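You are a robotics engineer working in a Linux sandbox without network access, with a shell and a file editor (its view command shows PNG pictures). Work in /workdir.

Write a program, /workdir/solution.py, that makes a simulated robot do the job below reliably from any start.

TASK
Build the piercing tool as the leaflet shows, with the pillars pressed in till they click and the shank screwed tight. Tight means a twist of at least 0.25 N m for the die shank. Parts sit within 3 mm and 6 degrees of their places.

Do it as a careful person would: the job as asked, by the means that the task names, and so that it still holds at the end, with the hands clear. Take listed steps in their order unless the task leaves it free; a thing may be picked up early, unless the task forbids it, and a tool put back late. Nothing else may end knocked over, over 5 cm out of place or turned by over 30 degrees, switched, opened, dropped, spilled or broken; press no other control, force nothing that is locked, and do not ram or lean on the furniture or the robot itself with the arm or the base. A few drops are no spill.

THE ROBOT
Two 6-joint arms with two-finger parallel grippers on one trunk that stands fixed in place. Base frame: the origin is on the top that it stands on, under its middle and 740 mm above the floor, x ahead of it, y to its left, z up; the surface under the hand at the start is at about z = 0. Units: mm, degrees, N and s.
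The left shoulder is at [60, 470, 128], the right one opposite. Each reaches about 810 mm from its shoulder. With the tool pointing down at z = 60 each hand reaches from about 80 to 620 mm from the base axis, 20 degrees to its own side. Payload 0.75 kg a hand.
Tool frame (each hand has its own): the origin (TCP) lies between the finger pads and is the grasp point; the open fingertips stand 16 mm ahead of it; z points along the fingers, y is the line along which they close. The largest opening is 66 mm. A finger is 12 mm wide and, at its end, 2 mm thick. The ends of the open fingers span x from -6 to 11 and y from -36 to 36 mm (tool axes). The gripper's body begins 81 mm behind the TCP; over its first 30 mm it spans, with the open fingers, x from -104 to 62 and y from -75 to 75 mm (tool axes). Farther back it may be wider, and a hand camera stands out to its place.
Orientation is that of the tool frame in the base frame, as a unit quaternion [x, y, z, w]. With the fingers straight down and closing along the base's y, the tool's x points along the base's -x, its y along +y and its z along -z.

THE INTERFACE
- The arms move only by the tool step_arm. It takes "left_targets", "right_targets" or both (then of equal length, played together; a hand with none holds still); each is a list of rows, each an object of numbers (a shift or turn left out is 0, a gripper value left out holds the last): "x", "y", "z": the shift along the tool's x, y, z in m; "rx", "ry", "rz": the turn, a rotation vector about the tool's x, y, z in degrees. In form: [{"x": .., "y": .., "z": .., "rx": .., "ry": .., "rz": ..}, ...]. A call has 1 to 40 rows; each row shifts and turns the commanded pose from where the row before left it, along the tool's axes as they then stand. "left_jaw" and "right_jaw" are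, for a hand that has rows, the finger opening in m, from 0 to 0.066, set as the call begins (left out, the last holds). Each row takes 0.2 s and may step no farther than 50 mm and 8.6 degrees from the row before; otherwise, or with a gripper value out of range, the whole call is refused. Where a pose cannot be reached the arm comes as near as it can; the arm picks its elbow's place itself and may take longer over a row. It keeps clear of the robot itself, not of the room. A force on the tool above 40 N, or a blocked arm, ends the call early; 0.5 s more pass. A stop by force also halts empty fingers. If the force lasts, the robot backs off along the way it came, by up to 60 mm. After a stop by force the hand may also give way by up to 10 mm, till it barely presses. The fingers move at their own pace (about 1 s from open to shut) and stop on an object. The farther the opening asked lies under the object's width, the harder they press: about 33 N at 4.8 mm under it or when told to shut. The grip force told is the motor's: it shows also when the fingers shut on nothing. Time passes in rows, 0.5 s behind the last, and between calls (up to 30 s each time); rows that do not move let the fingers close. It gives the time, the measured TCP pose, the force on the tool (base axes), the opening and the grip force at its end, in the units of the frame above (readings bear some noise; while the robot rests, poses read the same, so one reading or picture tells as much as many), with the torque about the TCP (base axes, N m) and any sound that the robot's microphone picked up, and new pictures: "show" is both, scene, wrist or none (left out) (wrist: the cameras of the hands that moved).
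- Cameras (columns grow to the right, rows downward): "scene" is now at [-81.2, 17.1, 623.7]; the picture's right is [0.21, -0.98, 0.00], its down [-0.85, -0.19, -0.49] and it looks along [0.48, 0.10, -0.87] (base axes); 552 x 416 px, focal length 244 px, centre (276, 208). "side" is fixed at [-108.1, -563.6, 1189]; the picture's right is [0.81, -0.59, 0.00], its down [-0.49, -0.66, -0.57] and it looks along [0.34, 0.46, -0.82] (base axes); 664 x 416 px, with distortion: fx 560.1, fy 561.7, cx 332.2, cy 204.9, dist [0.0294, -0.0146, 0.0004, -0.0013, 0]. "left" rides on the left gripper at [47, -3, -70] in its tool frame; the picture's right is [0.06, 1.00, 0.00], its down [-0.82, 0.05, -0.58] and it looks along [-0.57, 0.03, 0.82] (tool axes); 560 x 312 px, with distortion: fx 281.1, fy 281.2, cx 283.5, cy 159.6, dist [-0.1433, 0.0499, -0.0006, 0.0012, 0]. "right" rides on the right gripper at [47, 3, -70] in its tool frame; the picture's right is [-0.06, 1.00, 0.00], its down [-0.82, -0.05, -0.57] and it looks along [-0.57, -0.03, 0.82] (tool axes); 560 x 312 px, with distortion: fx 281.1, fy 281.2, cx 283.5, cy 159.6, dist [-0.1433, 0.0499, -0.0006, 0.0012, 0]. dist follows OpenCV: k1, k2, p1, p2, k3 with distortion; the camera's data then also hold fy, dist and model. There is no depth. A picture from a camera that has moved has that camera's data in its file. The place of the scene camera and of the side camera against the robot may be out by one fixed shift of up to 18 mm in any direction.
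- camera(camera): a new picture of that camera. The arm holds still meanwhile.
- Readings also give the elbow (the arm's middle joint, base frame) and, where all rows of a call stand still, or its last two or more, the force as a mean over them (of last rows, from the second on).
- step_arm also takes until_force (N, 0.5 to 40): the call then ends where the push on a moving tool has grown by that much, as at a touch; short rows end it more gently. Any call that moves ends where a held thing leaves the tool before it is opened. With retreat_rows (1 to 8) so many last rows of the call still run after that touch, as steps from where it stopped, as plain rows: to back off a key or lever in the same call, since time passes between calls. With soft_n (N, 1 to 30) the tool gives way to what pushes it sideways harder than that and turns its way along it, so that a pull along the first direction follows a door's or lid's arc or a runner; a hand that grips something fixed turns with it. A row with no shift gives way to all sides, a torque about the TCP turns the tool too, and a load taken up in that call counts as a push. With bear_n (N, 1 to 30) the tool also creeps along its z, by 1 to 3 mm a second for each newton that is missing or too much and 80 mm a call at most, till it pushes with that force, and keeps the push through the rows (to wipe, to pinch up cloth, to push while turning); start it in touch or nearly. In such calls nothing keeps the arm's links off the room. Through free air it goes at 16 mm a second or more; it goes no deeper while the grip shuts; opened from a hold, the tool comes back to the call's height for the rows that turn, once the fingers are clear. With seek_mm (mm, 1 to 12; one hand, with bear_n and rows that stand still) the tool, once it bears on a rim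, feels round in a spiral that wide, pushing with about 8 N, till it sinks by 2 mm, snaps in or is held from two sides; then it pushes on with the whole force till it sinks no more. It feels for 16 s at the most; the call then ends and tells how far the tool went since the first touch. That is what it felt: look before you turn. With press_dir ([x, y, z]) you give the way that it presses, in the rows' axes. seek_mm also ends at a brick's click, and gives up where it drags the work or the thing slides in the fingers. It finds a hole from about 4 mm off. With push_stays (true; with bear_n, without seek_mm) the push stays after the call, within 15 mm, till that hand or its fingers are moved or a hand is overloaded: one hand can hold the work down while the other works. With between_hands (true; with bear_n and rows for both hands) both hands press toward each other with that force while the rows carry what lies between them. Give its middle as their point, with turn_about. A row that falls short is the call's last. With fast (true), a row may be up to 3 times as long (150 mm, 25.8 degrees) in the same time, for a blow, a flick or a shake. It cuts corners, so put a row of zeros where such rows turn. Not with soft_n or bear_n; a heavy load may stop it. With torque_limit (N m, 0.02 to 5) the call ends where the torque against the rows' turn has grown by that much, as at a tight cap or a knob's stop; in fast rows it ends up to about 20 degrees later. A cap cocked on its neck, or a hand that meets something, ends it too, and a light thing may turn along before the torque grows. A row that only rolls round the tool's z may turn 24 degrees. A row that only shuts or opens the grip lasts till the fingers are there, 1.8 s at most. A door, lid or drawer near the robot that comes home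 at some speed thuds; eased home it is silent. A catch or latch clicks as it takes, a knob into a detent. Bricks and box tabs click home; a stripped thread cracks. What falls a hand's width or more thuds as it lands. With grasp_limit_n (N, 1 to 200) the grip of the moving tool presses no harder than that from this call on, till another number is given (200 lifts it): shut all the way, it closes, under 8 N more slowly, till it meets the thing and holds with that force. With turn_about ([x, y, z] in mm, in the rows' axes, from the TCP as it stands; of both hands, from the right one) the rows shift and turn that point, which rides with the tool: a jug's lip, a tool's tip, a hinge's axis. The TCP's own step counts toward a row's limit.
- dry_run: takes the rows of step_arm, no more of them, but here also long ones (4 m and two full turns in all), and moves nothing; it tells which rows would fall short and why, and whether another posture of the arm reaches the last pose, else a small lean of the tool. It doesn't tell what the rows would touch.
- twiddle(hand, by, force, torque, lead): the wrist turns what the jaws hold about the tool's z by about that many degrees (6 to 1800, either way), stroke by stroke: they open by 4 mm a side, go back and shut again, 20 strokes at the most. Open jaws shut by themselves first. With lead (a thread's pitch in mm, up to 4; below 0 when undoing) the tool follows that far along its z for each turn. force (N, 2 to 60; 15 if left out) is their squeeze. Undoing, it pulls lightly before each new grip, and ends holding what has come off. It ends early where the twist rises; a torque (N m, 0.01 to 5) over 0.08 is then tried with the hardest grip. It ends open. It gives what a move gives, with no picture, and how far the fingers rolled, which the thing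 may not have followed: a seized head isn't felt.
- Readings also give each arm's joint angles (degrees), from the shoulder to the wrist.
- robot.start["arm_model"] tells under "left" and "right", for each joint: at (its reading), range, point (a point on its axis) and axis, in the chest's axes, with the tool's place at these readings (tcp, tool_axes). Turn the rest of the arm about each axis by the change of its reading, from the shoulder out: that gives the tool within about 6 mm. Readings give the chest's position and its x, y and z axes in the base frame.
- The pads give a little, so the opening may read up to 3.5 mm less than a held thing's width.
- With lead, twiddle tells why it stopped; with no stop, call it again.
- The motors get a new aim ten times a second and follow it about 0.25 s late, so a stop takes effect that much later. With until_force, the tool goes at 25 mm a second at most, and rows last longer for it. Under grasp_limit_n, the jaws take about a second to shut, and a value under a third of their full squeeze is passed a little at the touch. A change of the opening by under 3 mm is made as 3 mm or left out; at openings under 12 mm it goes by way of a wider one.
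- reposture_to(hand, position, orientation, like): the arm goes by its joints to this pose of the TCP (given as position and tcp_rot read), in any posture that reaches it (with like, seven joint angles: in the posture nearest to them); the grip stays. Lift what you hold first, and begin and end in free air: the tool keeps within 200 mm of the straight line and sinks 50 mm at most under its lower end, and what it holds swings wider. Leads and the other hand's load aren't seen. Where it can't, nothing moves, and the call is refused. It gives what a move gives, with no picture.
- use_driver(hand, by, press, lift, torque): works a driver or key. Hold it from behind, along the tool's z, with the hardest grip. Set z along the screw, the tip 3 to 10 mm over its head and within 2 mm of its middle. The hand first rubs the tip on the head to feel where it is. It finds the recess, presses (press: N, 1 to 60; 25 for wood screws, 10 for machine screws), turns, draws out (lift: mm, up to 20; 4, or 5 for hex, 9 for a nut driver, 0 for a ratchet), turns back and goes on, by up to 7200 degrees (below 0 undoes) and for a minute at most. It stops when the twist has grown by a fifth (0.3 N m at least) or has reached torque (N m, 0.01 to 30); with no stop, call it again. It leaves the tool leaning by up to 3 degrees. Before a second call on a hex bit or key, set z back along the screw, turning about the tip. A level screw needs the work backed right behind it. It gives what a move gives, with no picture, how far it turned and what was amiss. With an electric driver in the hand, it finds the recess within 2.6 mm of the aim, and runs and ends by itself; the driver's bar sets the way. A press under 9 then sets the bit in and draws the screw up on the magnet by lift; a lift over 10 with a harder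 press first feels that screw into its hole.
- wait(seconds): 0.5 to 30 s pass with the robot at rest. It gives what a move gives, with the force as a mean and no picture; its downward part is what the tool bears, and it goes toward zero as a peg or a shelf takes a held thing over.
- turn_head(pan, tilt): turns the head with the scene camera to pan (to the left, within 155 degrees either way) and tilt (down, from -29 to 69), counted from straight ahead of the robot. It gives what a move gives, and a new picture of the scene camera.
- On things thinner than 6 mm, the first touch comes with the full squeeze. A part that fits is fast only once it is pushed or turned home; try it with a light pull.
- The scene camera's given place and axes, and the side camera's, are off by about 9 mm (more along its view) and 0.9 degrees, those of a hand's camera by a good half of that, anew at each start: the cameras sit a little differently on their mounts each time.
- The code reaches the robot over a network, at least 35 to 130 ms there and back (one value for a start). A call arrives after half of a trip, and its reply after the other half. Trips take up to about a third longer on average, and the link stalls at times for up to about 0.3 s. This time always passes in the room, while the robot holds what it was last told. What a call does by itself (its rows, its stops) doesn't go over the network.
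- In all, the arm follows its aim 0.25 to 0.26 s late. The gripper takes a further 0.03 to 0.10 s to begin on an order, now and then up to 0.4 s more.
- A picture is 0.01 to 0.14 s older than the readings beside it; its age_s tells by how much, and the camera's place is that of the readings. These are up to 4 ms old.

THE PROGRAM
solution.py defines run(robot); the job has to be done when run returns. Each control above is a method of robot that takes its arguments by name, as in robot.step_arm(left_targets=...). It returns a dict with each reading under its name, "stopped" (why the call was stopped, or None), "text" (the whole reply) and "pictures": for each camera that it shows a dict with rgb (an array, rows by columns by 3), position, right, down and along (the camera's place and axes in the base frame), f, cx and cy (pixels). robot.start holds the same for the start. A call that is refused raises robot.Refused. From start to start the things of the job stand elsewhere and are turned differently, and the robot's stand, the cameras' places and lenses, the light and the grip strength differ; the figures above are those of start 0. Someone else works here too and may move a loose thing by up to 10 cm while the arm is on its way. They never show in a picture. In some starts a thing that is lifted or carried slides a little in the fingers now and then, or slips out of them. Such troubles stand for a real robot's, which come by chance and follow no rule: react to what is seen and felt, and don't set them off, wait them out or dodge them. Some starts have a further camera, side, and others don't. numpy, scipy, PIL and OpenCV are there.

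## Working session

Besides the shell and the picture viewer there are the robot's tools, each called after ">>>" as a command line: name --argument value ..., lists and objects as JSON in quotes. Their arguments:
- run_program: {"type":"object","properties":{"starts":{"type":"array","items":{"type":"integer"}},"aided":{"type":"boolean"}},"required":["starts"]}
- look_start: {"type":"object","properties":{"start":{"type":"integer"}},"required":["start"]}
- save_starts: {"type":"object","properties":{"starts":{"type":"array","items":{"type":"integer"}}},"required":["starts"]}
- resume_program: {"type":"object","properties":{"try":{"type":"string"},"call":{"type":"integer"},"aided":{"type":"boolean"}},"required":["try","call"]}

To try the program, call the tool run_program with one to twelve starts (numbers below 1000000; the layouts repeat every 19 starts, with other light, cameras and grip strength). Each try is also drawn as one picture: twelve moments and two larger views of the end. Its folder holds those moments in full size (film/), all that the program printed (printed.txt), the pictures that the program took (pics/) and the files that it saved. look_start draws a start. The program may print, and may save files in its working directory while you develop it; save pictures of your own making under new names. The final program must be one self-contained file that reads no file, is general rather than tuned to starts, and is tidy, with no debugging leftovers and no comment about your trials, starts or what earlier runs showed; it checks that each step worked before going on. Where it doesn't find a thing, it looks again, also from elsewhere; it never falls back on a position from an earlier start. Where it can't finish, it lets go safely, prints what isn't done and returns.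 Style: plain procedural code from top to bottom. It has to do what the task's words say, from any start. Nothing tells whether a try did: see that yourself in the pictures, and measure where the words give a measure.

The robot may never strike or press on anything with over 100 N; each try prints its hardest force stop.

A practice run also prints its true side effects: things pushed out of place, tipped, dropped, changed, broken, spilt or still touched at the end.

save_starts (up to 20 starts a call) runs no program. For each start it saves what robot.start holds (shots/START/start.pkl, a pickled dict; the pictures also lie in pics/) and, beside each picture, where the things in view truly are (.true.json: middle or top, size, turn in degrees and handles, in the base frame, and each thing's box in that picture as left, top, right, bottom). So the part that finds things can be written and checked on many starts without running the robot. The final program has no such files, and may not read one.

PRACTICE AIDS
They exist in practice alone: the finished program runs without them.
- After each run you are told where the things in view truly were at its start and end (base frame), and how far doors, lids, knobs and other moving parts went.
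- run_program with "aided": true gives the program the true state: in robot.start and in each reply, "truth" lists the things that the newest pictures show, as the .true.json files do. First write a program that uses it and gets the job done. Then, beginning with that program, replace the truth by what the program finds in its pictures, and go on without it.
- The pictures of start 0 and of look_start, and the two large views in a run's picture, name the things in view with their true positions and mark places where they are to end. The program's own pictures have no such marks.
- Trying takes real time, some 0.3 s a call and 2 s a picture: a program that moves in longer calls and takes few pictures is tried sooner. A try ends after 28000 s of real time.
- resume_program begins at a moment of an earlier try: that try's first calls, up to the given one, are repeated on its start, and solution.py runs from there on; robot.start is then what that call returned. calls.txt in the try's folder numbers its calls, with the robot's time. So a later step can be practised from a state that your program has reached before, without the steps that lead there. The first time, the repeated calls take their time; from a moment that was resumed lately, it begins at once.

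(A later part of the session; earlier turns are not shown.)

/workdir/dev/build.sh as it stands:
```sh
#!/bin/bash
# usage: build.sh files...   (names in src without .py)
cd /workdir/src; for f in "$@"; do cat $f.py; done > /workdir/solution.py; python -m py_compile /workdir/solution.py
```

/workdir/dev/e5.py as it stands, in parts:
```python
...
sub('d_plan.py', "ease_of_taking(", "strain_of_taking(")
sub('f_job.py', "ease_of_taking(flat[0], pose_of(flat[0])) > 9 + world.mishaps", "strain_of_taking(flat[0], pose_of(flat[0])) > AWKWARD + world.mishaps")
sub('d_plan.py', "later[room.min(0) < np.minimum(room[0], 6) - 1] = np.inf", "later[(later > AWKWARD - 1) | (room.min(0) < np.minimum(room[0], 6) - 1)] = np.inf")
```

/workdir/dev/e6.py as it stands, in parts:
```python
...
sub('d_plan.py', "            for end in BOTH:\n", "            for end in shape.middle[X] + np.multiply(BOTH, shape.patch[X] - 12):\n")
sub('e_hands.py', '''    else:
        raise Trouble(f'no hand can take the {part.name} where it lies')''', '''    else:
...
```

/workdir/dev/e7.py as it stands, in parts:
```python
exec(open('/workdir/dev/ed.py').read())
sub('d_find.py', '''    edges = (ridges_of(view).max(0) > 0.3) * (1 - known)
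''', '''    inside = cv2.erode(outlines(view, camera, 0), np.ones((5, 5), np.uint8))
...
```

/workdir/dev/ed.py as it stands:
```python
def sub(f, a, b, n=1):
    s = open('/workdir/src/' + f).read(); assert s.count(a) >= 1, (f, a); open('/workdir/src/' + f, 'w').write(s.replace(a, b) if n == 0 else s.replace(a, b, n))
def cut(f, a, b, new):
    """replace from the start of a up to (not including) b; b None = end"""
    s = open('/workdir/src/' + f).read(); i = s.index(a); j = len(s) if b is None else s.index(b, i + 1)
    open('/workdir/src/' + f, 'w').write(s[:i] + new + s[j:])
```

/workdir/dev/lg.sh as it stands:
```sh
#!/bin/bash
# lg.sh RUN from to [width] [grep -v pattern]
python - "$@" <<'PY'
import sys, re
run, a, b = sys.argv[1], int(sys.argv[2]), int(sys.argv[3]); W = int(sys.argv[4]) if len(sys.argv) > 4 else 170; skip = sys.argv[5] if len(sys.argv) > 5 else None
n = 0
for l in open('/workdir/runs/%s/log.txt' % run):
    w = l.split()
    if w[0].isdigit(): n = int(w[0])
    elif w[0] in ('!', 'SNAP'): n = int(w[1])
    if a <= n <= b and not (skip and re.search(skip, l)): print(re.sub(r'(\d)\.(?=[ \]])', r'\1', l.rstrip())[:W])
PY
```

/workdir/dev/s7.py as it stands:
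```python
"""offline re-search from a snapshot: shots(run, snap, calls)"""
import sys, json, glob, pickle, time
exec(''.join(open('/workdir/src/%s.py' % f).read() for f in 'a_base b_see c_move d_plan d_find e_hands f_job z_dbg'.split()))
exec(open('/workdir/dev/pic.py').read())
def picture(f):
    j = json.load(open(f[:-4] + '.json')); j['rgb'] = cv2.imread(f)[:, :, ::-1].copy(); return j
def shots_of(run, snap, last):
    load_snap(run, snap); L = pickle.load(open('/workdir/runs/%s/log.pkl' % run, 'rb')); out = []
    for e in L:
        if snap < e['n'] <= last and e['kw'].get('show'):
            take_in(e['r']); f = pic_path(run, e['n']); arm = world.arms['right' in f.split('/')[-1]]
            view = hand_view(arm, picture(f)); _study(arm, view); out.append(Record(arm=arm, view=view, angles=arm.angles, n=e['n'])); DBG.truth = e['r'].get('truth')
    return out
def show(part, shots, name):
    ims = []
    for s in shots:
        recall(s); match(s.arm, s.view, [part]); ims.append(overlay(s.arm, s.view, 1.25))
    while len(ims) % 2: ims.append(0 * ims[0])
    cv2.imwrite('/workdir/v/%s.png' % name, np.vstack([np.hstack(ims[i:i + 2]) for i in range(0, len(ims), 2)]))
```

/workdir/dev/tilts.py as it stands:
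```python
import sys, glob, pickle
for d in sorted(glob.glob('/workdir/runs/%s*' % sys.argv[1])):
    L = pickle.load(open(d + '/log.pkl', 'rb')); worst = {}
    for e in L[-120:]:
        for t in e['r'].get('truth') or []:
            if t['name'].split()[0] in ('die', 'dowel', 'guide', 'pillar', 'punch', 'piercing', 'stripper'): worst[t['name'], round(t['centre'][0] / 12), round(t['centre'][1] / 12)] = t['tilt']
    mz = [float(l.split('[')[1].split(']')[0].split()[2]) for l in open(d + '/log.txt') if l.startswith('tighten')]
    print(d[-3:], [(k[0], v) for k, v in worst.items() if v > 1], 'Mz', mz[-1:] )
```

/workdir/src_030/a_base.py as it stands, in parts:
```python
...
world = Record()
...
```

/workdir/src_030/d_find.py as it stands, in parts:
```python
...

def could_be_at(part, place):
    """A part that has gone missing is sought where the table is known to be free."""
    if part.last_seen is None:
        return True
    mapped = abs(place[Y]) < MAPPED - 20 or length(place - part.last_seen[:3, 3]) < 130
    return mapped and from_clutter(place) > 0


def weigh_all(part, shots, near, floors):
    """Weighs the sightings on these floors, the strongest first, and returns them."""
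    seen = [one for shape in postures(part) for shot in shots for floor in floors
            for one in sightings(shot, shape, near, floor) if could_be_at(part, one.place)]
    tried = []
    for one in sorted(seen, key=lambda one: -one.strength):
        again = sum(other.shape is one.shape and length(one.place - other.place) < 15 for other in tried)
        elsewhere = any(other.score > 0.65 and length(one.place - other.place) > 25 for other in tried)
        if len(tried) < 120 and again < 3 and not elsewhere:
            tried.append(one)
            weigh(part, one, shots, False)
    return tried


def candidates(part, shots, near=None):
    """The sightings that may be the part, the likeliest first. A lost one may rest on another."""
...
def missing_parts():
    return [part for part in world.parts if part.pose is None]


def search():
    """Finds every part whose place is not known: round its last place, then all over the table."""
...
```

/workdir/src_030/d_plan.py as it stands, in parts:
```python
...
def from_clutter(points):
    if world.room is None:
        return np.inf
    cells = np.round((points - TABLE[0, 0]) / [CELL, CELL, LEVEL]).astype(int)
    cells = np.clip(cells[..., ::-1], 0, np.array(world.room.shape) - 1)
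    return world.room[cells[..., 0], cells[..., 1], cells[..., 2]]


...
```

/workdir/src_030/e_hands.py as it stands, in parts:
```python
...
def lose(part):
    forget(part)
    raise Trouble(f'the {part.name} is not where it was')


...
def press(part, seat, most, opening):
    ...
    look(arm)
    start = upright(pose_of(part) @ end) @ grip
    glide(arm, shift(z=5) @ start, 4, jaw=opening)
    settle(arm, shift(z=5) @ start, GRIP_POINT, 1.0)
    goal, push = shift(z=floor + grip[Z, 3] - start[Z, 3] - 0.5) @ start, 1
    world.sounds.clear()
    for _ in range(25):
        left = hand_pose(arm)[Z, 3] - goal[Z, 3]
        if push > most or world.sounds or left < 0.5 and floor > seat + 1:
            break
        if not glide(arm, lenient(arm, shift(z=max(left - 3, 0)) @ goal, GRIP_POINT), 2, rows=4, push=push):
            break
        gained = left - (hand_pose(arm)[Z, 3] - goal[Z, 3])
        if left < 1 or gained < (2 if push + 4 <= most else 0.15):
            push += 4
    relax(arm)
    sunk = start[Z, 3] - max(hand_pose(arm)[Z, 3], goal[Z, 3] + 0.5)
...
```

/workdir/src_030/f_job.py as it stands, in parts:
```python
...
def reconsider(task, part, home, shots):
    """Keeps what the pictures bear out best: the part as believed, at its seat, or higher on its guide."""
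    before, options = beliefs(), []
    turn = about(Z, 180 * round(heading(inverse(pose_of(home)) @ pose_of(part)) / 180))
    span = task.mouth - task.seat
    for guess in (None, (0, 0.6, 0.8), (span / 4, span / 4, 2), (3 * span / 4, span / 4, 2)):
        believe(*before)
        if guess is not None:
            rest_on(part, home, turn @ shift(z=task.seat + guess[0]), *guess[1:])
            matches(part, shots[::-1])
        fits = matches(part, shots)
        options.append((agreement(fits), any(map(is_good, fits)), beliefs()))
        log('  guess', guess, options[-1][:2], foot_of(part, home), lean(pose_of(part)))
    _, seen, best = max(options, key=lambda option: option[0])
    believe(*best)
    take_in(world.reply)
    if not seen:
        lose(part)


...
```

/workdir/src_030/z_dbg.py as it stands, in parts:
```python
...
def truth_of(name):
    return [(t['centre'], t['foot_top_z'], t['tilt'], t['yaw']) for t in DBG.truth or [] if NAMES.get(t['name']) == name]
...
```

View /workdir/v/m2.png

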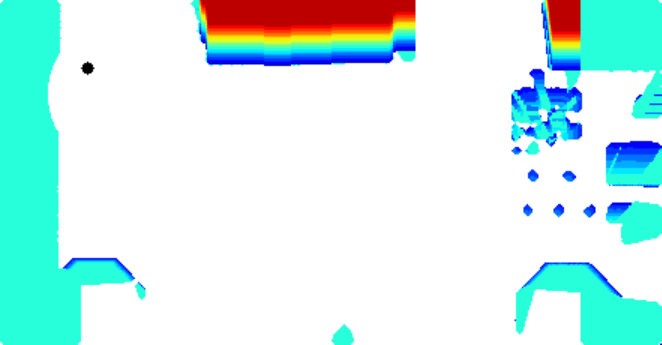

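```bash
cd /workdir; python - <<'E'
exec(open('dev/ed.py').read())
cut('d_find.py', 'def could_be_at', 'def weigh_all', '''def could_be_at(part, place):
    """A part that has gone missing is sought where the table is known to be free."""
    return part.last_seen is None or from_clutter(place) > 0


''')
E
cat > dev/s34.py <<'E'
exec(open('/workdir/dev/s7.py').read())
import os; os.chdir('/tmp')
def log(*a): pass
run, snap, first, last = sys.argv[1], *map(int, sys.argv[2:5])
shots = [s for s in shots_of(run, snap, last) if s.n >= first]; part = missing_parts()[0]; t = time.time()
c = candidates(part, shots); print(len(shots), len(c), '%.0fs' % (time.time() - t), truth_of(part.name))
for o in c[:8]: print('L' if o.shape.lying else 'U', o.place, o.shot.n, '%.2f %.2f' % (o.strength, o.score))
E
python dev/s34.py 030_start154 122 135 168; python dev/s34.py 030_start154 304 305 310
```

```text
16 1 4s [([552.0, 488.0, 8.0], [0.0, 16.0], 0, -37.0)]
U [561. 486.   0.] 150 0.82 0.80
2 1 3s [([552.0, 488.0, 8.0], [0.0, 16.0], 0, -37.0)]
U [435. 540.   0.] 309 0.34 0.22
```

```bash
cd /workdir; python dev/tilts.py 030 | cut -c1-200 | head -30; dev/lg.sh 030_start157 71 160 200 | grep -v "LOOK" | head -90
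```

```text
147 [] Mz [0.43]
148 [] Mz [0.44]
149 [] Mz [0.43]
150 [] Mz [0.42]
151 [('dowel pin', 2)] Mz [0.44]
152 [] Mz [0.51]
153 [] Mz [0.5]
154 [] Mz []
155 [] Mz [0.42]
156 [] Mz [0.44]
157 [('die button', 2)] Mz [0.42]
158 [('dowel pin', 2)] Mz [0.49]
guess None (0.6315668380423768, True) [0 -0.27 10.62] 0.23236886192842202
guess (0, 0.6, 0.8) (0.6313004428393221, True) [0.03 -0.25 10.44] 0.18747869914563026
guess (3.5, 3.5, 2) (0.6467479222441372, True) [-0.03 -0.22 10.76] 0.22611589741641167
guess (10.5, 3.5, 2) (0.6342101913608916, True) [-0.04 -0.23 10.92] 0.45213692206680034
seat dowel [-0.03 -0.22 10.76] err [-63.6 -24.2 0.8] z 10 tilt 0/0.2
SNAP 71 dowel
==== dowel right 8 0.7 t 173.6
72 r n12 [392 -218 117] miss [0.3 -0.6 0.6] F [3 0 0] w 50.0
74 r n4 [395 -217 87] miss [-0.9 -0.3 1] F [1 -0 1] w 24.0
76 r n6 [399 -213 56] miss [0.5 0.6 -1.3] F [-0 -1 1] w 24.0
78 r n4 [400 -213 52] miss [0.2 0.4 0.1] F [0 -0 1] w 24.0
80 r n6 [399 -214 66] miss [0.3 0 1.3] F [-0 1 -2] w 8.5 push -1.0
81 r n5 [400 -214 78] miss [1.1 -0.1 2] F [-0 1 -2] w 8.5 push -1.0
83 r n27 miss [-0.7 -0.6 -1.6] F [7 -0 -0] w 8.5 foot [30.9 11.8 36.4] err [61.6 23.9 0.4] z 36 tilt 0/0.2
! 85 step_arm {'stopped': 'stopped in row 4 (right hand): the held thing left the tool; the commanded pose is now the measured one'}
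86 r n3 miss [-0.7 -0.3 1] F [-4 0 -1] w 0.0 foot [31 12.2 33.1] ?
FORGET dowel [352 29 33] [([367.0, -31.0, 35.0], [10.0, 60.0], 0, -61.0), ([360.0, 45.0, 29.0], [22.0, 36.0], 90, -49.0)]
88 r n6 [347 29 118] miss [1.6 1.4 -0.8] F [0 -0 -1] w 8.0
89 r n17 [365 -22 85] miss [0.6 1.2 2.7] F [5 0 0] w 66.0
91 r n29 [298 17 83] miss [0.8 0.2 0.1] F [1 -0 1] w 66.0
93 r n13 [312 -40 104] miss [-0.7 -1.1 -0.9] F [4 0 0] w 66.0
guess None (0.23552669599432077, True) [-0.05 0.02 4.94] 2.198101018044931
guess (0, 0.6, 0.8) (0.2293868965187738, False) [-0 0 10] 0.0044938874461279464
guess (3.5, 3.5, 2) (0.23554746410235983, True) [-0.03 0.06 4.93] 1.5473051069929007
guess (10.5, 3.5, 2) (0.20235848189109848, True) [-0.07 0.15 6.71] 3.2439361204912553
seat dowel [-0.03 0.06 4.93] err [75.6 10.1 0.9] z 22 tilt 90/1.5
95 r n20 [319 -428 260] miss [-1 2.1 -0.1] F [2 0 1] w 66.0
96 l n23 [354 28 87] miss [-0.4 -0.1 -1.3] F [-0 0 1] w 30.0
98 l n4 [355 26 75] miss [1.4 0.3 0] F [0 -0 1] w 0.0
99 l n2 [354 27 73] miss [-0 -0.3 -2.6] F [5 -0 -1] w 0.0
100 l n2 [354 27 75] miss [0 -0.5 -0.8] F [-1 -0 -1] w 0.0
101 l n4 [353 27 75] miss [-0.6 -1.4 0.4] F [-2 -1 -1] w 0.0 push 1.0
102 l n4 [351 27 69] miss [-1.9 -3.1 -6] F [1 -1 1] w 0.0 push 5.0
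103 l n7 [347 30 59] miss [-5.9 -4.8 -15.5] F [-5 -0 -0] w 0.0 push 9.0
104 l n12 [344 30 47] miss [-7.6 -7.2 -27.9] F [-2 1 -0] w 0.0 push 13.0
105 l n18 [343 32 40] miss [-10 -7.5 -34.6] F [2 -1 -0] w 0.0 push 17.0
107 l n12 [353 28 92] miss [-0.8 -0.7 -0.9] F [-1 -0 -1] w 0.0
pressed []
108 l n12 [298 40 83] miss [0.5 0.8 0.7] F [4 0 -0] w 66.0
110 l n30 [361 83 85] miss [0.1 -1.3 2.1] F [1 -0 1] w 66.0
112 l n13 [318 76 83] miss [-0.9 -1.6 0.1] F [4 0 -0] w 66.0
114 l n28 [305 -2 82] miss [0.8 0.5 -0.5] F [0 0 1] w 66.0
117 l n48 [397 60 82] miss [-0.1 -0.4 -0.9] F [1 -0 1] w 66.0
guess None (0.15382560827362704, False) [-0.13 0.16 10.01] 1.5577572197317164
guess (0, 0.6, 0.8) (0.13174976872823732, False) [-0 -0 10] 0.0053777177652088795
guess (3.5, 3.5, 2) (0.18117737820924423, False) [0 0 13.5] 0.0053777177652088795
guess (10.5, 3.5, 2) (0.2340974430195414, False) [0 -0 20.5] 0.0053777177652088795
FORGET dowel [352 30 21] [([367.0, -31.0, 35.0], [10.0, 60.0], 0, -61.0), ([360.0, 45.0, 29.0], [22.0, 36.0], 90, -48.0)]
TROUBLE the dowel is not where it was
120 l n7 [402 63 116] miss [0 -0.6 -5] F [-1 1 -1] w 66.0
SNAP 120 dowel
121 l n22 [341 132 199] miss [-1.4 1.9 -0.5] F [2 0 -0] w 66.0
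123 l n10 [212 168 201] miss [3.2 1.1 0.7] F [3 0 1] w 66.0
125 l n16 [318 430 260] miss [-2.2 -0.3 -0] F [2 -0 1] w 66.0
126 r n15 [342 -133 201] miss [-1.2 -3.1 0.9] F [-5 -0 -2] w 66.0
CAND dowel 3 31 [('L', [372.0, 51.0], 0.65), ('L', [372.0, 48.0], 0.65), ('L', [375.0, 48.0], 0.64), ('L', [465.0, 147.0], 0.5), ('U', [363.0, 24.0], 0.24)] [([367.0, -31.0, 35.0], [10.0, 60.0], 0, -6
128 r n15 [319 -429 261] miss [-0.7 1.3 1.4] F [2 0 2] w 66.0
129 l n22 [318 67 81] miss [0.2 -1.9 -0.4] F [0 0 1] w 66.0
131 l n26 [369 106 82] miss [-0.5 -1.9 0.7] F [1 0 1] w 66.0
133 l n11 [339 96 81] miss [-0.4 0.2 -0.6] F [3 -0 -0] w 66.0
CAND dowel 4 29 [('L', [366.0, 45.0], 0.63), ('L', [372.0, 45.0], 0.61), ('L', [366.0, 45.0], 0.58), ('L', [315.0, 189.0], 0.35), ('U', [363.0, 15.0], 0.24)] [([367.0, -31.0, 35.0], [10.0, 60.0], 0, -
FIND dowel 4 (True, array([370., 49]), np.float64(42.0))
==== stand dowel left 3.9897642330626573 5.720622461657151 4.052638393897946
135 l n31 [402 82 74] miss [-3.4 -1.1 -2.4] F [-0 -0 0] w 50.0
137 l n4 [390 64 55] miss [-0.2 0.8 -1.7] F [1 1 1] w 24.0
139 l n4 [381 56 45] miss [0.2 1.4 -0.5] F [-0 0 1] w 24.0
141 l n5 [378 53 41] miss [0.5 1.3 -1.1] F [1 -0 2] w 24.0
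142 l n2 [377 53 41] miss [-0.6 0.9 -1.1] F [4 0 0] w 24.0
143 l n2 [378 52 44] miss [1 0.7 1.8] F [-2 0 -1] w 24.0
144 l n2 [377 51 42] miss [0.9 -0.2 0.3] F [4 0 -1] w 24.0
145 l n3 [378 52 41] miss [0.8 0.7 0.8] F [3 -0 3] w 24.0 push 1.0
147 l n6 miss [1.7 -1.7 -0.2] F [-0 0 -2] w 8.5 push -1.0 foot [47.2 -7.6 36.9] err [89.4 -11.1 -0.1] z 35 tilt 91/0.7 yaw 44.0/-45.7
150 l n41 [100 31 51] miss [2.3 -1.2 -2.4] F [1 0 0] w 8.5
152 l n6 [100 32 45] miss [1.9 -0.9 1.6] F [1 -1 -0] w 8.5
153 l n5 [100 32 39] miss [-0.2 0 0.2] F [-1 0 1] w 8.5 push 0.0
155 l n6 [118 19 67] miss [0.3 -1.8 1.2] F [-4 -0 0] w 18.5
SNAP 156 dowel
==== dowel right 8 1.5 t 406.4
157 l n27 [318 431 260] miss [-2.3 0.3 0] F [2 -1 1] w 18.5
158 r n31 [99 36 110] miss [1.9 -2.8 -1.2] F [-4 -0 -0] w 50.0
160 r n4 [94 38 81] miss [1.4 -1.3 0.5] F [0 -0 1] w 24.0
```

```bash
cd /workdir; python - <<'E'
import re, glob
rows=[]; presses=[]
for f in sorted(glob.glob('runs/02[68]_start*/log.txt')+glob.glob('runs/030_start*/log.txt')):
    L=open(f).read().splitlines(); g=[]
    for i,l in enumerate(L):
        if l.startswith('guess'):
            m=re.search(r'\(([\d.]+), (True|False)\)',l); g.append((float(m.group(1)),m.group(2)))
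        elif g:
            rows.append((max(g)[0],max(g)[1],f[5:17],l[:110])); g=[]
        if l.startswith('pressed'):
            j=i-1; z=[]
            while j>0 and 'LOOK' not in L[j]:
                m=re.search(r'miss \[(\S+) (\S+) (\S+)\].*push (\S+)',L[j])
                if m: z.append((float(m.group(3)),float(m.group(4))))
                j-=1
            k=[x for x in L[i:i+40] if x.startswith('seat') or x.startswith('FORGET')][:1]
            if z: presses.append((min(z),f[5:17],k[0][:80] if k else ''))
for r in sorted(rows)[:28]: print('%.2f'%r[0],*r[1:])
print(len(rows))
for p in sorted(presses)[:16]: print(p)
print(len(presses))
E
```

```text
0.14 False 026_start119 FORGET pillar [365. 59. 19.] [([353.0, -63.0, 54.0], [4.0, 104.0], 0, -77.0)]
0.23 False 030_start157 FORGET dowel [352. 30. 21.] [([367.0, -31.0, 35.0], [10.0, 60.0], 0, -61.0), ([360.0, 45.0, 29.0], [22.0, 36.0
0.24 True 030_start157 seat dowel [-0.03 0.06 4.93] err [75.6 10.1 0.9] z 22 tilt 90/1.5
0.42 True 026_start125 seat plate [0.06 -0.9 80.69] err [-0.7 -7.6 0.6] z 72 tilt 18/6.0 yaw 0.0/0.0
0.45 True 026_start125 seat plate [0.02 -0.88 80.92] err [-0.8 -7.2 1.8] z 71 tilt 17/7.9 yaw 0.0/-0.1
0.48 True 028_start140 seat dowel [0.01 -0.15 10.11] err [64.1 23.5 0.1] z 10 tilt 1/0.1
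0.50 True 026_start127 seat dowel [0.05 -0.02 11.] err [-0.2 0.3 1.] z 10 tilt 0/0.3
0.52 True 030_start154 seat dowel [0.27 0.13 10.09] err [64.8 25.1 0.1] z 10 tilt 0/0.3
0.53 True 026_start119 seat dowel [0.15 -0.26 10.11] err [64.7 24. 0.1] z 10 tilt 0/0.2
0.53 True 028_start134 seat dowel [0.23 -0.13 10.23] err [64.8 23.8 0.2] z 10 tilt 0/0.2
0.53 True 028_start138 seat dowel [-0.1 -0.02 10.05] err [63.3 24.1 0.1] z 10 tilt 0/0.4
0.55 True 026_start123 seat dowel [-0.13 -0.21 10.48] err [-65.1 -23.9 0.5] z 10 tilt 0/0.1
0.56 True 030_start151 seat dowel [0.1 -0.04 10.62] err [64.8 23.9 0.6] z 10 tilt 0/0.5
0.57 True 028_start139 seat dowel [0.12 0.15 9.47] err [-63.7 -23.9 -0.5] z 10 tilt 0/0.4
0.58 True 028_start131 seat dowel [0.06 -0.06 10.26] err [-64.9 -24.1 0.3] z 10 tilt 0/0.5
0.58 True 026_start121 seat dowel [0.06 -0. 10.29] err [64.5 24.6 0.3] z 10 tilt 0/0.3
0.58 True 028_start132 seat dowel [-0.06 0.08 10.3] err [63.5 24.3 0.3] z 10 tilt 0/0.3
0.59 True 026_start124 seat dowel [0.14 0. 10.32] err [0.1 0.3 0.3] z 10 tilt 0/0.3
0.61 True 026_start119 seat dowel [-0.08 -0.22 10.45] err [-64.8 -24.3 0.4] z 10 tilt 0/0.4
0.62 True 026_start121 seat dowel [-0.1 -0.07 10.02] err [-64.2 -23.6 0.] z 10 tilt 0/0.2
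0.62 True 030_start153 seat pillar [-0.36 -0.04 6.52] err [-128.5 0.8 1.5] z 5 tilt 0/0.7
0.63 True 028_start140 seat pillar [-0.1 0.03 5.85] ?
0.63 True 026_start122 seat dowel [0.06 0.25 10.26] err [63.8 24.5 0.3] z 10 tilt 0/0.1
0.63 True 028_start142 seat pillar [-0.09 -0.02 6.75] err [-128.6 0.6 1.8] z 5 tilt 0/0.5
0.63 True 030_start151 seat pillar [-0.24 0.04 5.59] ?
0.64 True 028_start138 seat pillar [-0.15 -0.15 6.18] err [-128.4 -0.3 1.2] z 5 tilt 0/0.3
0.64 True 028_start135 seat pillar [-0.16 -0.1 6.07] ?
0.64 True 028_start135 seat pillar [0.08 -0.05 5.82] err [127.1 0.7 0.8] z 5 tilt 0/0.1
149
((-34.6, 17.0), '030_start157', 'FORGET dowel [352. 30. 21.] [([367.0, -31.0, 35.0], [10.0, 60.0], 0, -61.0), ([3')
((-3.3, 25.0), '028_start142', 'seat plate [-0.1 0.26 74.79] err [-2.1 -1.5 0.7] z 68 tilt 5/4.2 yaw 0.0/0.3')
((-3.1, 1.0), '028_start133', 'seat plate [-0.17 0.03 69.09] err [0.7 1. 0.1] z 69 tilt 0/0.4 yaw -1.0/0.1')
((-3.0, 1.0), '028_start142', 'seat plate [-0.49 -0.3 70.29] err [-1.5 -1.7 0.3] z 69 tilt 2/1.6 yaw 0.0/-0.1')
((-2.7, 1.0), '026_start121', 'seat plate [0.07 0.06 69.04] err [1.4 0.8 0.] z 69 tilt 0/0.4 yaw 0.0/-0.2')
((-2.7, 1.0), '030_start151', 'seat pillar [-0.34 0.09 4.25] ?')
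((-2.7, 1.0), '030_start156', 'seat pillar [-0.39 0. 4.36] ?')
((-2.6, 1.0), '028_start135', 'seat pillar [0.06 -0.03 4.51] err [128.1 0.7 0.5] z 4 tilt 0/0.1')
((-2.6, 1.0), '028_start142', 'seat plate [-0.54 -0.47 69.99] err [-1.6 -1.5 1.] z 69 tilt 1/0.3 yaw 0.0/-0.1')
((-2.5, 1.0), '028_start140', 'seat plate [0.26 -0.09 78.11] err [-0.2 -0. 0.1] z 76 tilt 1/1.4 yaw 0.0/-0.3')
((-2.5, 1.0), '030_start157', 'seat plate [-0.46 0.29 69.46] err [-1.5 0.2 0.5] z 69 tilt 0/0.3 yaw 0.0/-0.1')
((-2.2, 1.0), '026_start126', 'seat pillar [0.2 0.15 4.1] ?')
((-2.2, 1.0), '026_start127', 'seat pillar [0.28 -0.07 4.46] err [0.1 -0.7 0.5] z 4 tilt 0/0.2')
((-2.1, 1.0), '028_start132', 'seat pillar [-0.42 0.25 4.29] err [-128.6 1.5 0.3] z 4 tilt 0/0.1')
((-2.1, 1.0), '030_start156', 'seat pillar [-0.06 0.01 4.67] err [128.3 -0.8 0.7] z 4 tilt 0/0.3')
((-2.0, 1.0), '026_start128', 'seat pillar [0.39 -0.14 4.49] err [0.4 -0.4 0.5] z 4 tilt 0/0.2')
126
```

```bash
cd /workdir; python - <<'E'
exec(open('dev/ed.py').read())
sub('f_job.py', '''    _, seen, best = max(options, key=lambda option: option[0])''', '''    score, seen, best = max(options, key=lambda option: option[0])''')
sub('f_job.py', '''    if not seen:
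        lose(part)''', '''    if score < 0.33 or not seen:
        lose(part)''')
sub('e_hands.py', '''        if push > most or world.sounds or left < 0.5 and floor > seat + 1:''', '''        if push > most or world.sounds or left < (0.5 if floor > seat + 1 else -5):''')
E
dev/lg.sh 030_start158 183 279 170 | grep -v "LOOK\|guess" | head -100
```

```text
184 l n24 miss [0.2 0.4 0.8] F [0 0 1] w 14.6 foot [14.4 0 54.8] err [28.2 1.3 0.8] z 54 tilt 1/0.6
186 l n3 miss [-0.6 0.1 0.1] F [0 0 1] w 14.6 foot [15.3 -0.3 48.2] err [30.5 0.6 0.2] z 47 tilt 1/0.6
188 l n4 miss [-0.3 -0.2 -0.1] F [-0 -0 1] w 14.6 foot [15.3 0.2 44] err [30.6 1 1] z 43 tilt 2/0.6
189 l n4 miss [0.3 -0.4 0.4] F [1 0 1] w 14.6 push 0.0 foot [15 0.6 39.5] err [29.8 2.4 0.5] z 39 tilt 2/0.6
190 l n2 miss [0.5 -0.1 2] F [-2 0 12] w 14.6 push 1.0 foot [14.5 0.5 39] err [29.3 2.3 -0] z 38 tilt 1/0.6
191 l n2 miss [0.7 0 2.5] F [-1 0 12] w 14.6 push 1.0 foot [14.3 0.6 39] err [28.2 1.9 -0] z 38 tilt 1/0.5
192 l n2 miss [1 0 1.4] F [-1 -1 13] w 14.6 push 2.5 foot [14 0.8 38.9] err [28 2.1 -0.1] z 38 tilt 1/0.5
193 l n11 miss [0.1 -0.3 1.4] F [0 0 8] w 14.6 push 2.5 foot [15 0.5 38.8] err [30.2 1.4 0.8] z 38 tilt 1/0.6
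196 l n3 miss [0.9 0.3 0.7] F [-0 0 -1] w 14.6 push -1.0 foot [14 0.6 43.8] err [28.3 1 0.8] z 42 tilt 1/0.1
197 l n11 miss [0.1 -0.2 0.9] F [-0 0 -1] w 14.6 foot [14.9 0.5 48.9] err [29.2 0.8 0.9] z 48 tilt 1/0.2
199 l n4 miss [-0 -0.5 -0.8] F [0 0 1] w 14.6 foot [15.3 0.7 43.3] err [30.5 1.4 1.3] z 42 tilt 1/0.3
200 l n4 miss [-0.4 -1 0.5] F [-2 1 6] w 14.6 push 0.0 foot [15.9 0.9 39.6] err [32 2 1.6] z 38 tilt 1/0.2
201 l n2 miss [-0.3 -1 2.5] F [-3 2 14] w 14.6 push 1.0 foot [15.9 1 39.6] err [32 2.1 1.6] z 38 tilt 1/0.2
202 l n2 miss [-0.2 -1 1.5] F [-1 1 14] w 14.6 push 2.5 foot [15.8 1.1 39.6] err [32 2.2 1.6] z 38 tilt 1/0.2
203 l n11 miss [-0.2 -1.2 1.2] F [1 0 9] w 14.6 push 2.5 foot [16 0.9 39.4] err [32.1 2.1 1.4] z 38 tilt 1/0.3
206 l n3 miss [0.1 -0.8 -0] F [-1 -0 -2] w 14.6 push -1.0 foot [15.6 0.9 43.1] err [30.8 1.8 1.1] z 41 tilt 1/0.4
207 l n11 miss [0.1 -0.7 0.3] F [-1 0 -0] w 14.6 foot [15.3 0.9 48.4] err [30.5 1.6 1.4] z 46 tilt 2/0.2
209 l n4 miss [-0.2 -0.8 -0.3] F [1 -0 1] w 14.6 foot [15.8 0.8 43.9] err [31 1.5 0.9] z 42 tilt 2/0.3
210 l n2 miss [-0.1 -0.3 -1] F [-1 -0 0] w 14.6 foot [15.3 0.5 43.1] err [30.4 1.2 1.1] z 42 tilt 2/0.4
211 l n4 miss [0.3 -0.5 0.5] F [-1 -0 9] w 14.6 push 0.0 foot [15.1 0.8 39.6] err [30.3 1.6 0.6] z 38 tilt 2/0.5
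212 l n2 miss [0.5 -0.3 2.5] F [-1 0 13] w 14.6 push 1.0 foot [14.8 0.8 39.6] err [30 1.6 0.6] z 38 tilt 2/0.4
213 l n2 miss [0.7 -0.3 1.4] F [-1 -0 14] w 14.6 push 2.5 foot [14.6 0.9 39.5] err [28.9 1.3 0.5] z 38 tilt 2/0.3
214 l n11 miss [-0.3 -1.3 1.6] F [-2 -1 7] w 14.6 push 2.5 foot [16.1 1.1 39.6] err [32.2 2.4 1.6] z 38 tilt 1/0.5
217 l n3 miss [0.5 -1.3 0.8] F [-0 -0 -2] w 14.6 push -1.0 foot [15.3 1.6 43.8] err [30.2 3.4 1.8] z 42 tilt 1/0.9
218 l n11 miss [0.1 -0.4 -0.2] F [-2 1 -1] w 14.6 foot [15.3 0.6 47.9] err [30.5 1.4 0.9] z 46 tilt 2/0.2
220 l n4 miss [-1.1 -0.4 -1.5] F [0 0 -0] w 14.6 foot [16.2 -0.1 42.7] err [31.7 -0.3 1.7] z 41 tilt 3/0.4
221 l n2 miss [-0.4 0.3 -0.7] F [-1 -0 -2] w 14.6 foot [15.3 -0.3 43.5] err [30.8 -0.4 1.5] z 41 tilt 3/0.7
222 l n2 miss [-0 0.4 -0.3] F [1 -1 -2] w 14.6 foot [14.9 -0 43.9] err [29.1 0.4 1.9] z 42 tilt 3/0.6
223 l n4 miss [0.7 0.1 1.3] F [1 -1 1] w 14.6 push 0.0 foot [14.5 0.7 40.5] err [28.7 1.1 1.5] z 38 tilt 2/0.4
224 l n2 miss [0.8 -0 2.3] F [-1 0 12] w 14.6 push 1.0 foot [14.4 0.9 40.2] err [28.2 2.1 1.2] z 38 tilt 2/0.3
225 l n2 miss [1 -0.1 1.5] F [0 1 11] w 14.6 push 2.5 foot [14.3 0.9 40.2] err [28.2 2.2 1.2] z 38 tilt 2/0.3
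226 l n11 miss [-0.3 -1.3 1.3] F [1 1 5] w 14.6 push 2.5 foot [16.2 1.3 40.1] err [32.3 2.5 1.1] z 38 tilt 2/0.6
229 l n2 miss [1.2 -0.3 1.6] F [1 -2 -2] w 14.6 push -1.0 foot [14.5 1.5 44.7] err [28.3 2.8 1.7] z 42 tilt 2/0.3
230 l n11 miss [1.9 0.1 3] F [1 1 -2] w 14.6 foot [12.6 1.7 51] err [25.2 3.3 2] z 48 tilt 2/0.4
232 l n5 miss [-0.5 0.2 -0.8] F [1 1 -0] w 14.6 foot [14.7 -0.2 43.4] err [29 0.1 2.4] z 41 tilt 2/0.3
233 l n2 miss [-0.6 -1 -1] F [-3 0 -1] w 14.6 foot [15.6 0.7 43.1] err [30.8 1.5 2.1] z 41 tilt 2/0.4
234 l n2 miss [-0.2 -0.2 -0.2] F [-2 0 -1] w 14.6 foot [14.7 0.4 43.9] err [28.9 0.7 1.9] z 42 tilt 2/0.5
235 l n4 miss [0.3 -0.5 1.4] F [-1 -1 11] w 14.6 push 0.0 foot [14.5 1 40.5] err [28.3 2.2 1.5] z 38 tilt 2/0.4
236 l n2 miss [0.7 -0.3 2.2] F [-1 0 13] w 14.6 push 1.0 foot [14.6 1.1 40.2] err [28.4 2.3 1.2] z 38 tilt 1/0.2
237 l n2 miss [0.9 -0.3 1.5] F [-1 1 12] w 14.6 push 2.5 foot [14.5 1.3 40.2] err [28.3 2.4 1.2] z 38 tilt 1/0.2
238 l n11 miss [0.5 -1.2 1.3] F [1 -0 7] w 14.6 push 2.5 foot [15.4 1.7 40.1] err [30.2 3.4 1.1] z 39 tilt 0/0.4
241 l n2 miss [0.8 -0.5 0.3] F [0 -0 -2] w 14.6 push -1.0 foot [14.6 1.3 43.4] err [29 1.6 2.4] z 41 tilt 0/0.7
242 l n11 miss [0.4 -0.1 -0.7] F [-1 0 -0] w 14.6 foot [15.5 0.2 47.4] err [31 0.1 2.4] z 45 tilt 2/0.4
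244 l n3 miss [0.2 -0.3 -0.4] F [1 1 1] w 14.6 foot [15.7 0.2 43.7] err [31.3 0.1 1.7] z 42 tilt 2/0.3
245 l n4 miss [0.5 -0.1 1.1] F [0 1 7] w 14.6 push 0.0 foot [15.2 0.2 40.2] err [29.9 -0.4 2.2] z 38 tilt 2/0.0
246 l n2 miss [0.5 0.6 -0.3] F [1 1 2] w 14.6 push 1.0 foot [14.1 0.2 37.3] err [28.5 0.5 1.3] z 35 tilt 5/0.3
247 l n2 miss [0.7 0.3 0.1] F [2 1 2] w 14.6 push 1.0 foot [14.3 0.6 34.9] err [28.7 0.9 1.9] z 32 tilt 5/0.3
248 l n2 miss [0.6 0.2 0.2] F [1 0 4] w 14.6 push 1.0 foot [14.4 0.5 34.3] err [28.8 0.8 1.3] z 32 tilt 5/0.4
threaded
250 l n3 miss [0.6 0.2 2.2] F [-1 1 9] w 14.6 push 1.0 foot [14.5 0.6 32.5] err [28.7 0.9 1.5] z 30 tilt 4/0.3
251 l n3 miss [0.2 0 1.4] F [-1 -0 7] w 14.6 push 1.0 foot [14.8 0.5 29.9] err [29.1 0.8 1.9] z 28 tilt 3/0.3
252 l n3 miss [0.2 0.2 1.9] F [-1 0 7] w 14.6 push 1.0 foot [14.8 0.3 28] err [29 0.6 2] z 26 tilt 3/0.3
253 l n2 miss [0.2 0.1 1.6] F [-1 1 7] w 14.6 push 1.0 foot [14.9 0.3 27.7] err [29.1 0.6 1.7] z 26 tilt 3/0.3
254 l n2 miss [0.2 0.1 1.4] F [-0 1 11] w 14.6 push 2.5 foot [14.9 0.3 27.6] err [29.1 0.6 1.6] z 25 tilt 3/0.3
255 l n11 miss [0.5 -0.6 1.5] F [-1 -0 8] w 14.6 push 2.5 foot [14.9 1.1 27.6] err [30.2 2 1.6] z 26 tilt 2/0.6
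258 l n5 [189 211 81] miss [-0.7 -0.3 -0.2] F [-0 1 -1] w 24.6
259 l n7 [132 230 79] miss [0.1 -0.5 0] F [2 0 -0] w 65.9
261 l n36 [204 265 79] miss [-0 1.5 -0.8] F [0 -0 1] w 65.9
seat button [-0.21 0.19 26.73] err [28.9 0.7 0.9] z 26 tilt 2/0.6
263 l n33 [188 210 83] miss [0.4 -0.5 0.9] F [0 0 1] w 30.0
265 l n5 [188 210 69] miss [0.3 -0.6 -0.2] F [1 0 1] w 5.9
266 l n5 [187 211 66] miss [-1.1 -0.7 -0.3] F [-0 -0 2] w 5.9 push 1.0
267 l n5 [187 211 64] miss [-1 -0.9 1.1] F [-3 -1 10] w 6.2 push 1.0
268 l n5 [187 211 63] miss [-1.2 -0.8 1.8] F [-3 -0 15] w 6.3 push 5.0
269 l n5 [187 211 62] miss [-1.3 -0.8 1.2] F [-2 0 17] w 6.3 push 9.0
270 l n4 [187 212 61] miss [-1.4 -0.9 0.3] F [-1 1 18] w 6.3 push 13.0
271 l n4 [187 212 61] miss [-1.5 -0.8 0.3] F [0 2 20] w 6.3 push 17.0
272 l n4 [187 212 61] miss [-1.5 -0.9 0.3] F [0 0 22] w 6.3 push 21.0
273 l n4 [187 212 61] miss [-1.6 -0.7 0.3] F [0 1 25] w 6.2 push 25.0
275 l n6 [187 211 82] miss [-1 -0.9 -0.4] F [-0 0 -2] w 5.9
pressed []
276 l n6 [133 230 76] miss [-0.2 0.1 -0.9] F [3 0 0] w 65.9
278 l n36 [203 264 79] miss [0.2 -0.1 0.7] F [0 -0 1] w 65.9
seat button [-0.43 0.51 24.38] err [28.9 1.1 0.6] z 24 tilt 1/1.0
SNAP 279 button
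==== button left 0 2.4 t 625.9
```

```bash
cd /workdir; dev/build.sh a_base b_see c_move d_plan d_find e_hands f_job z_dbg t1; cp -r src src_031
```

```text
(no output)
```

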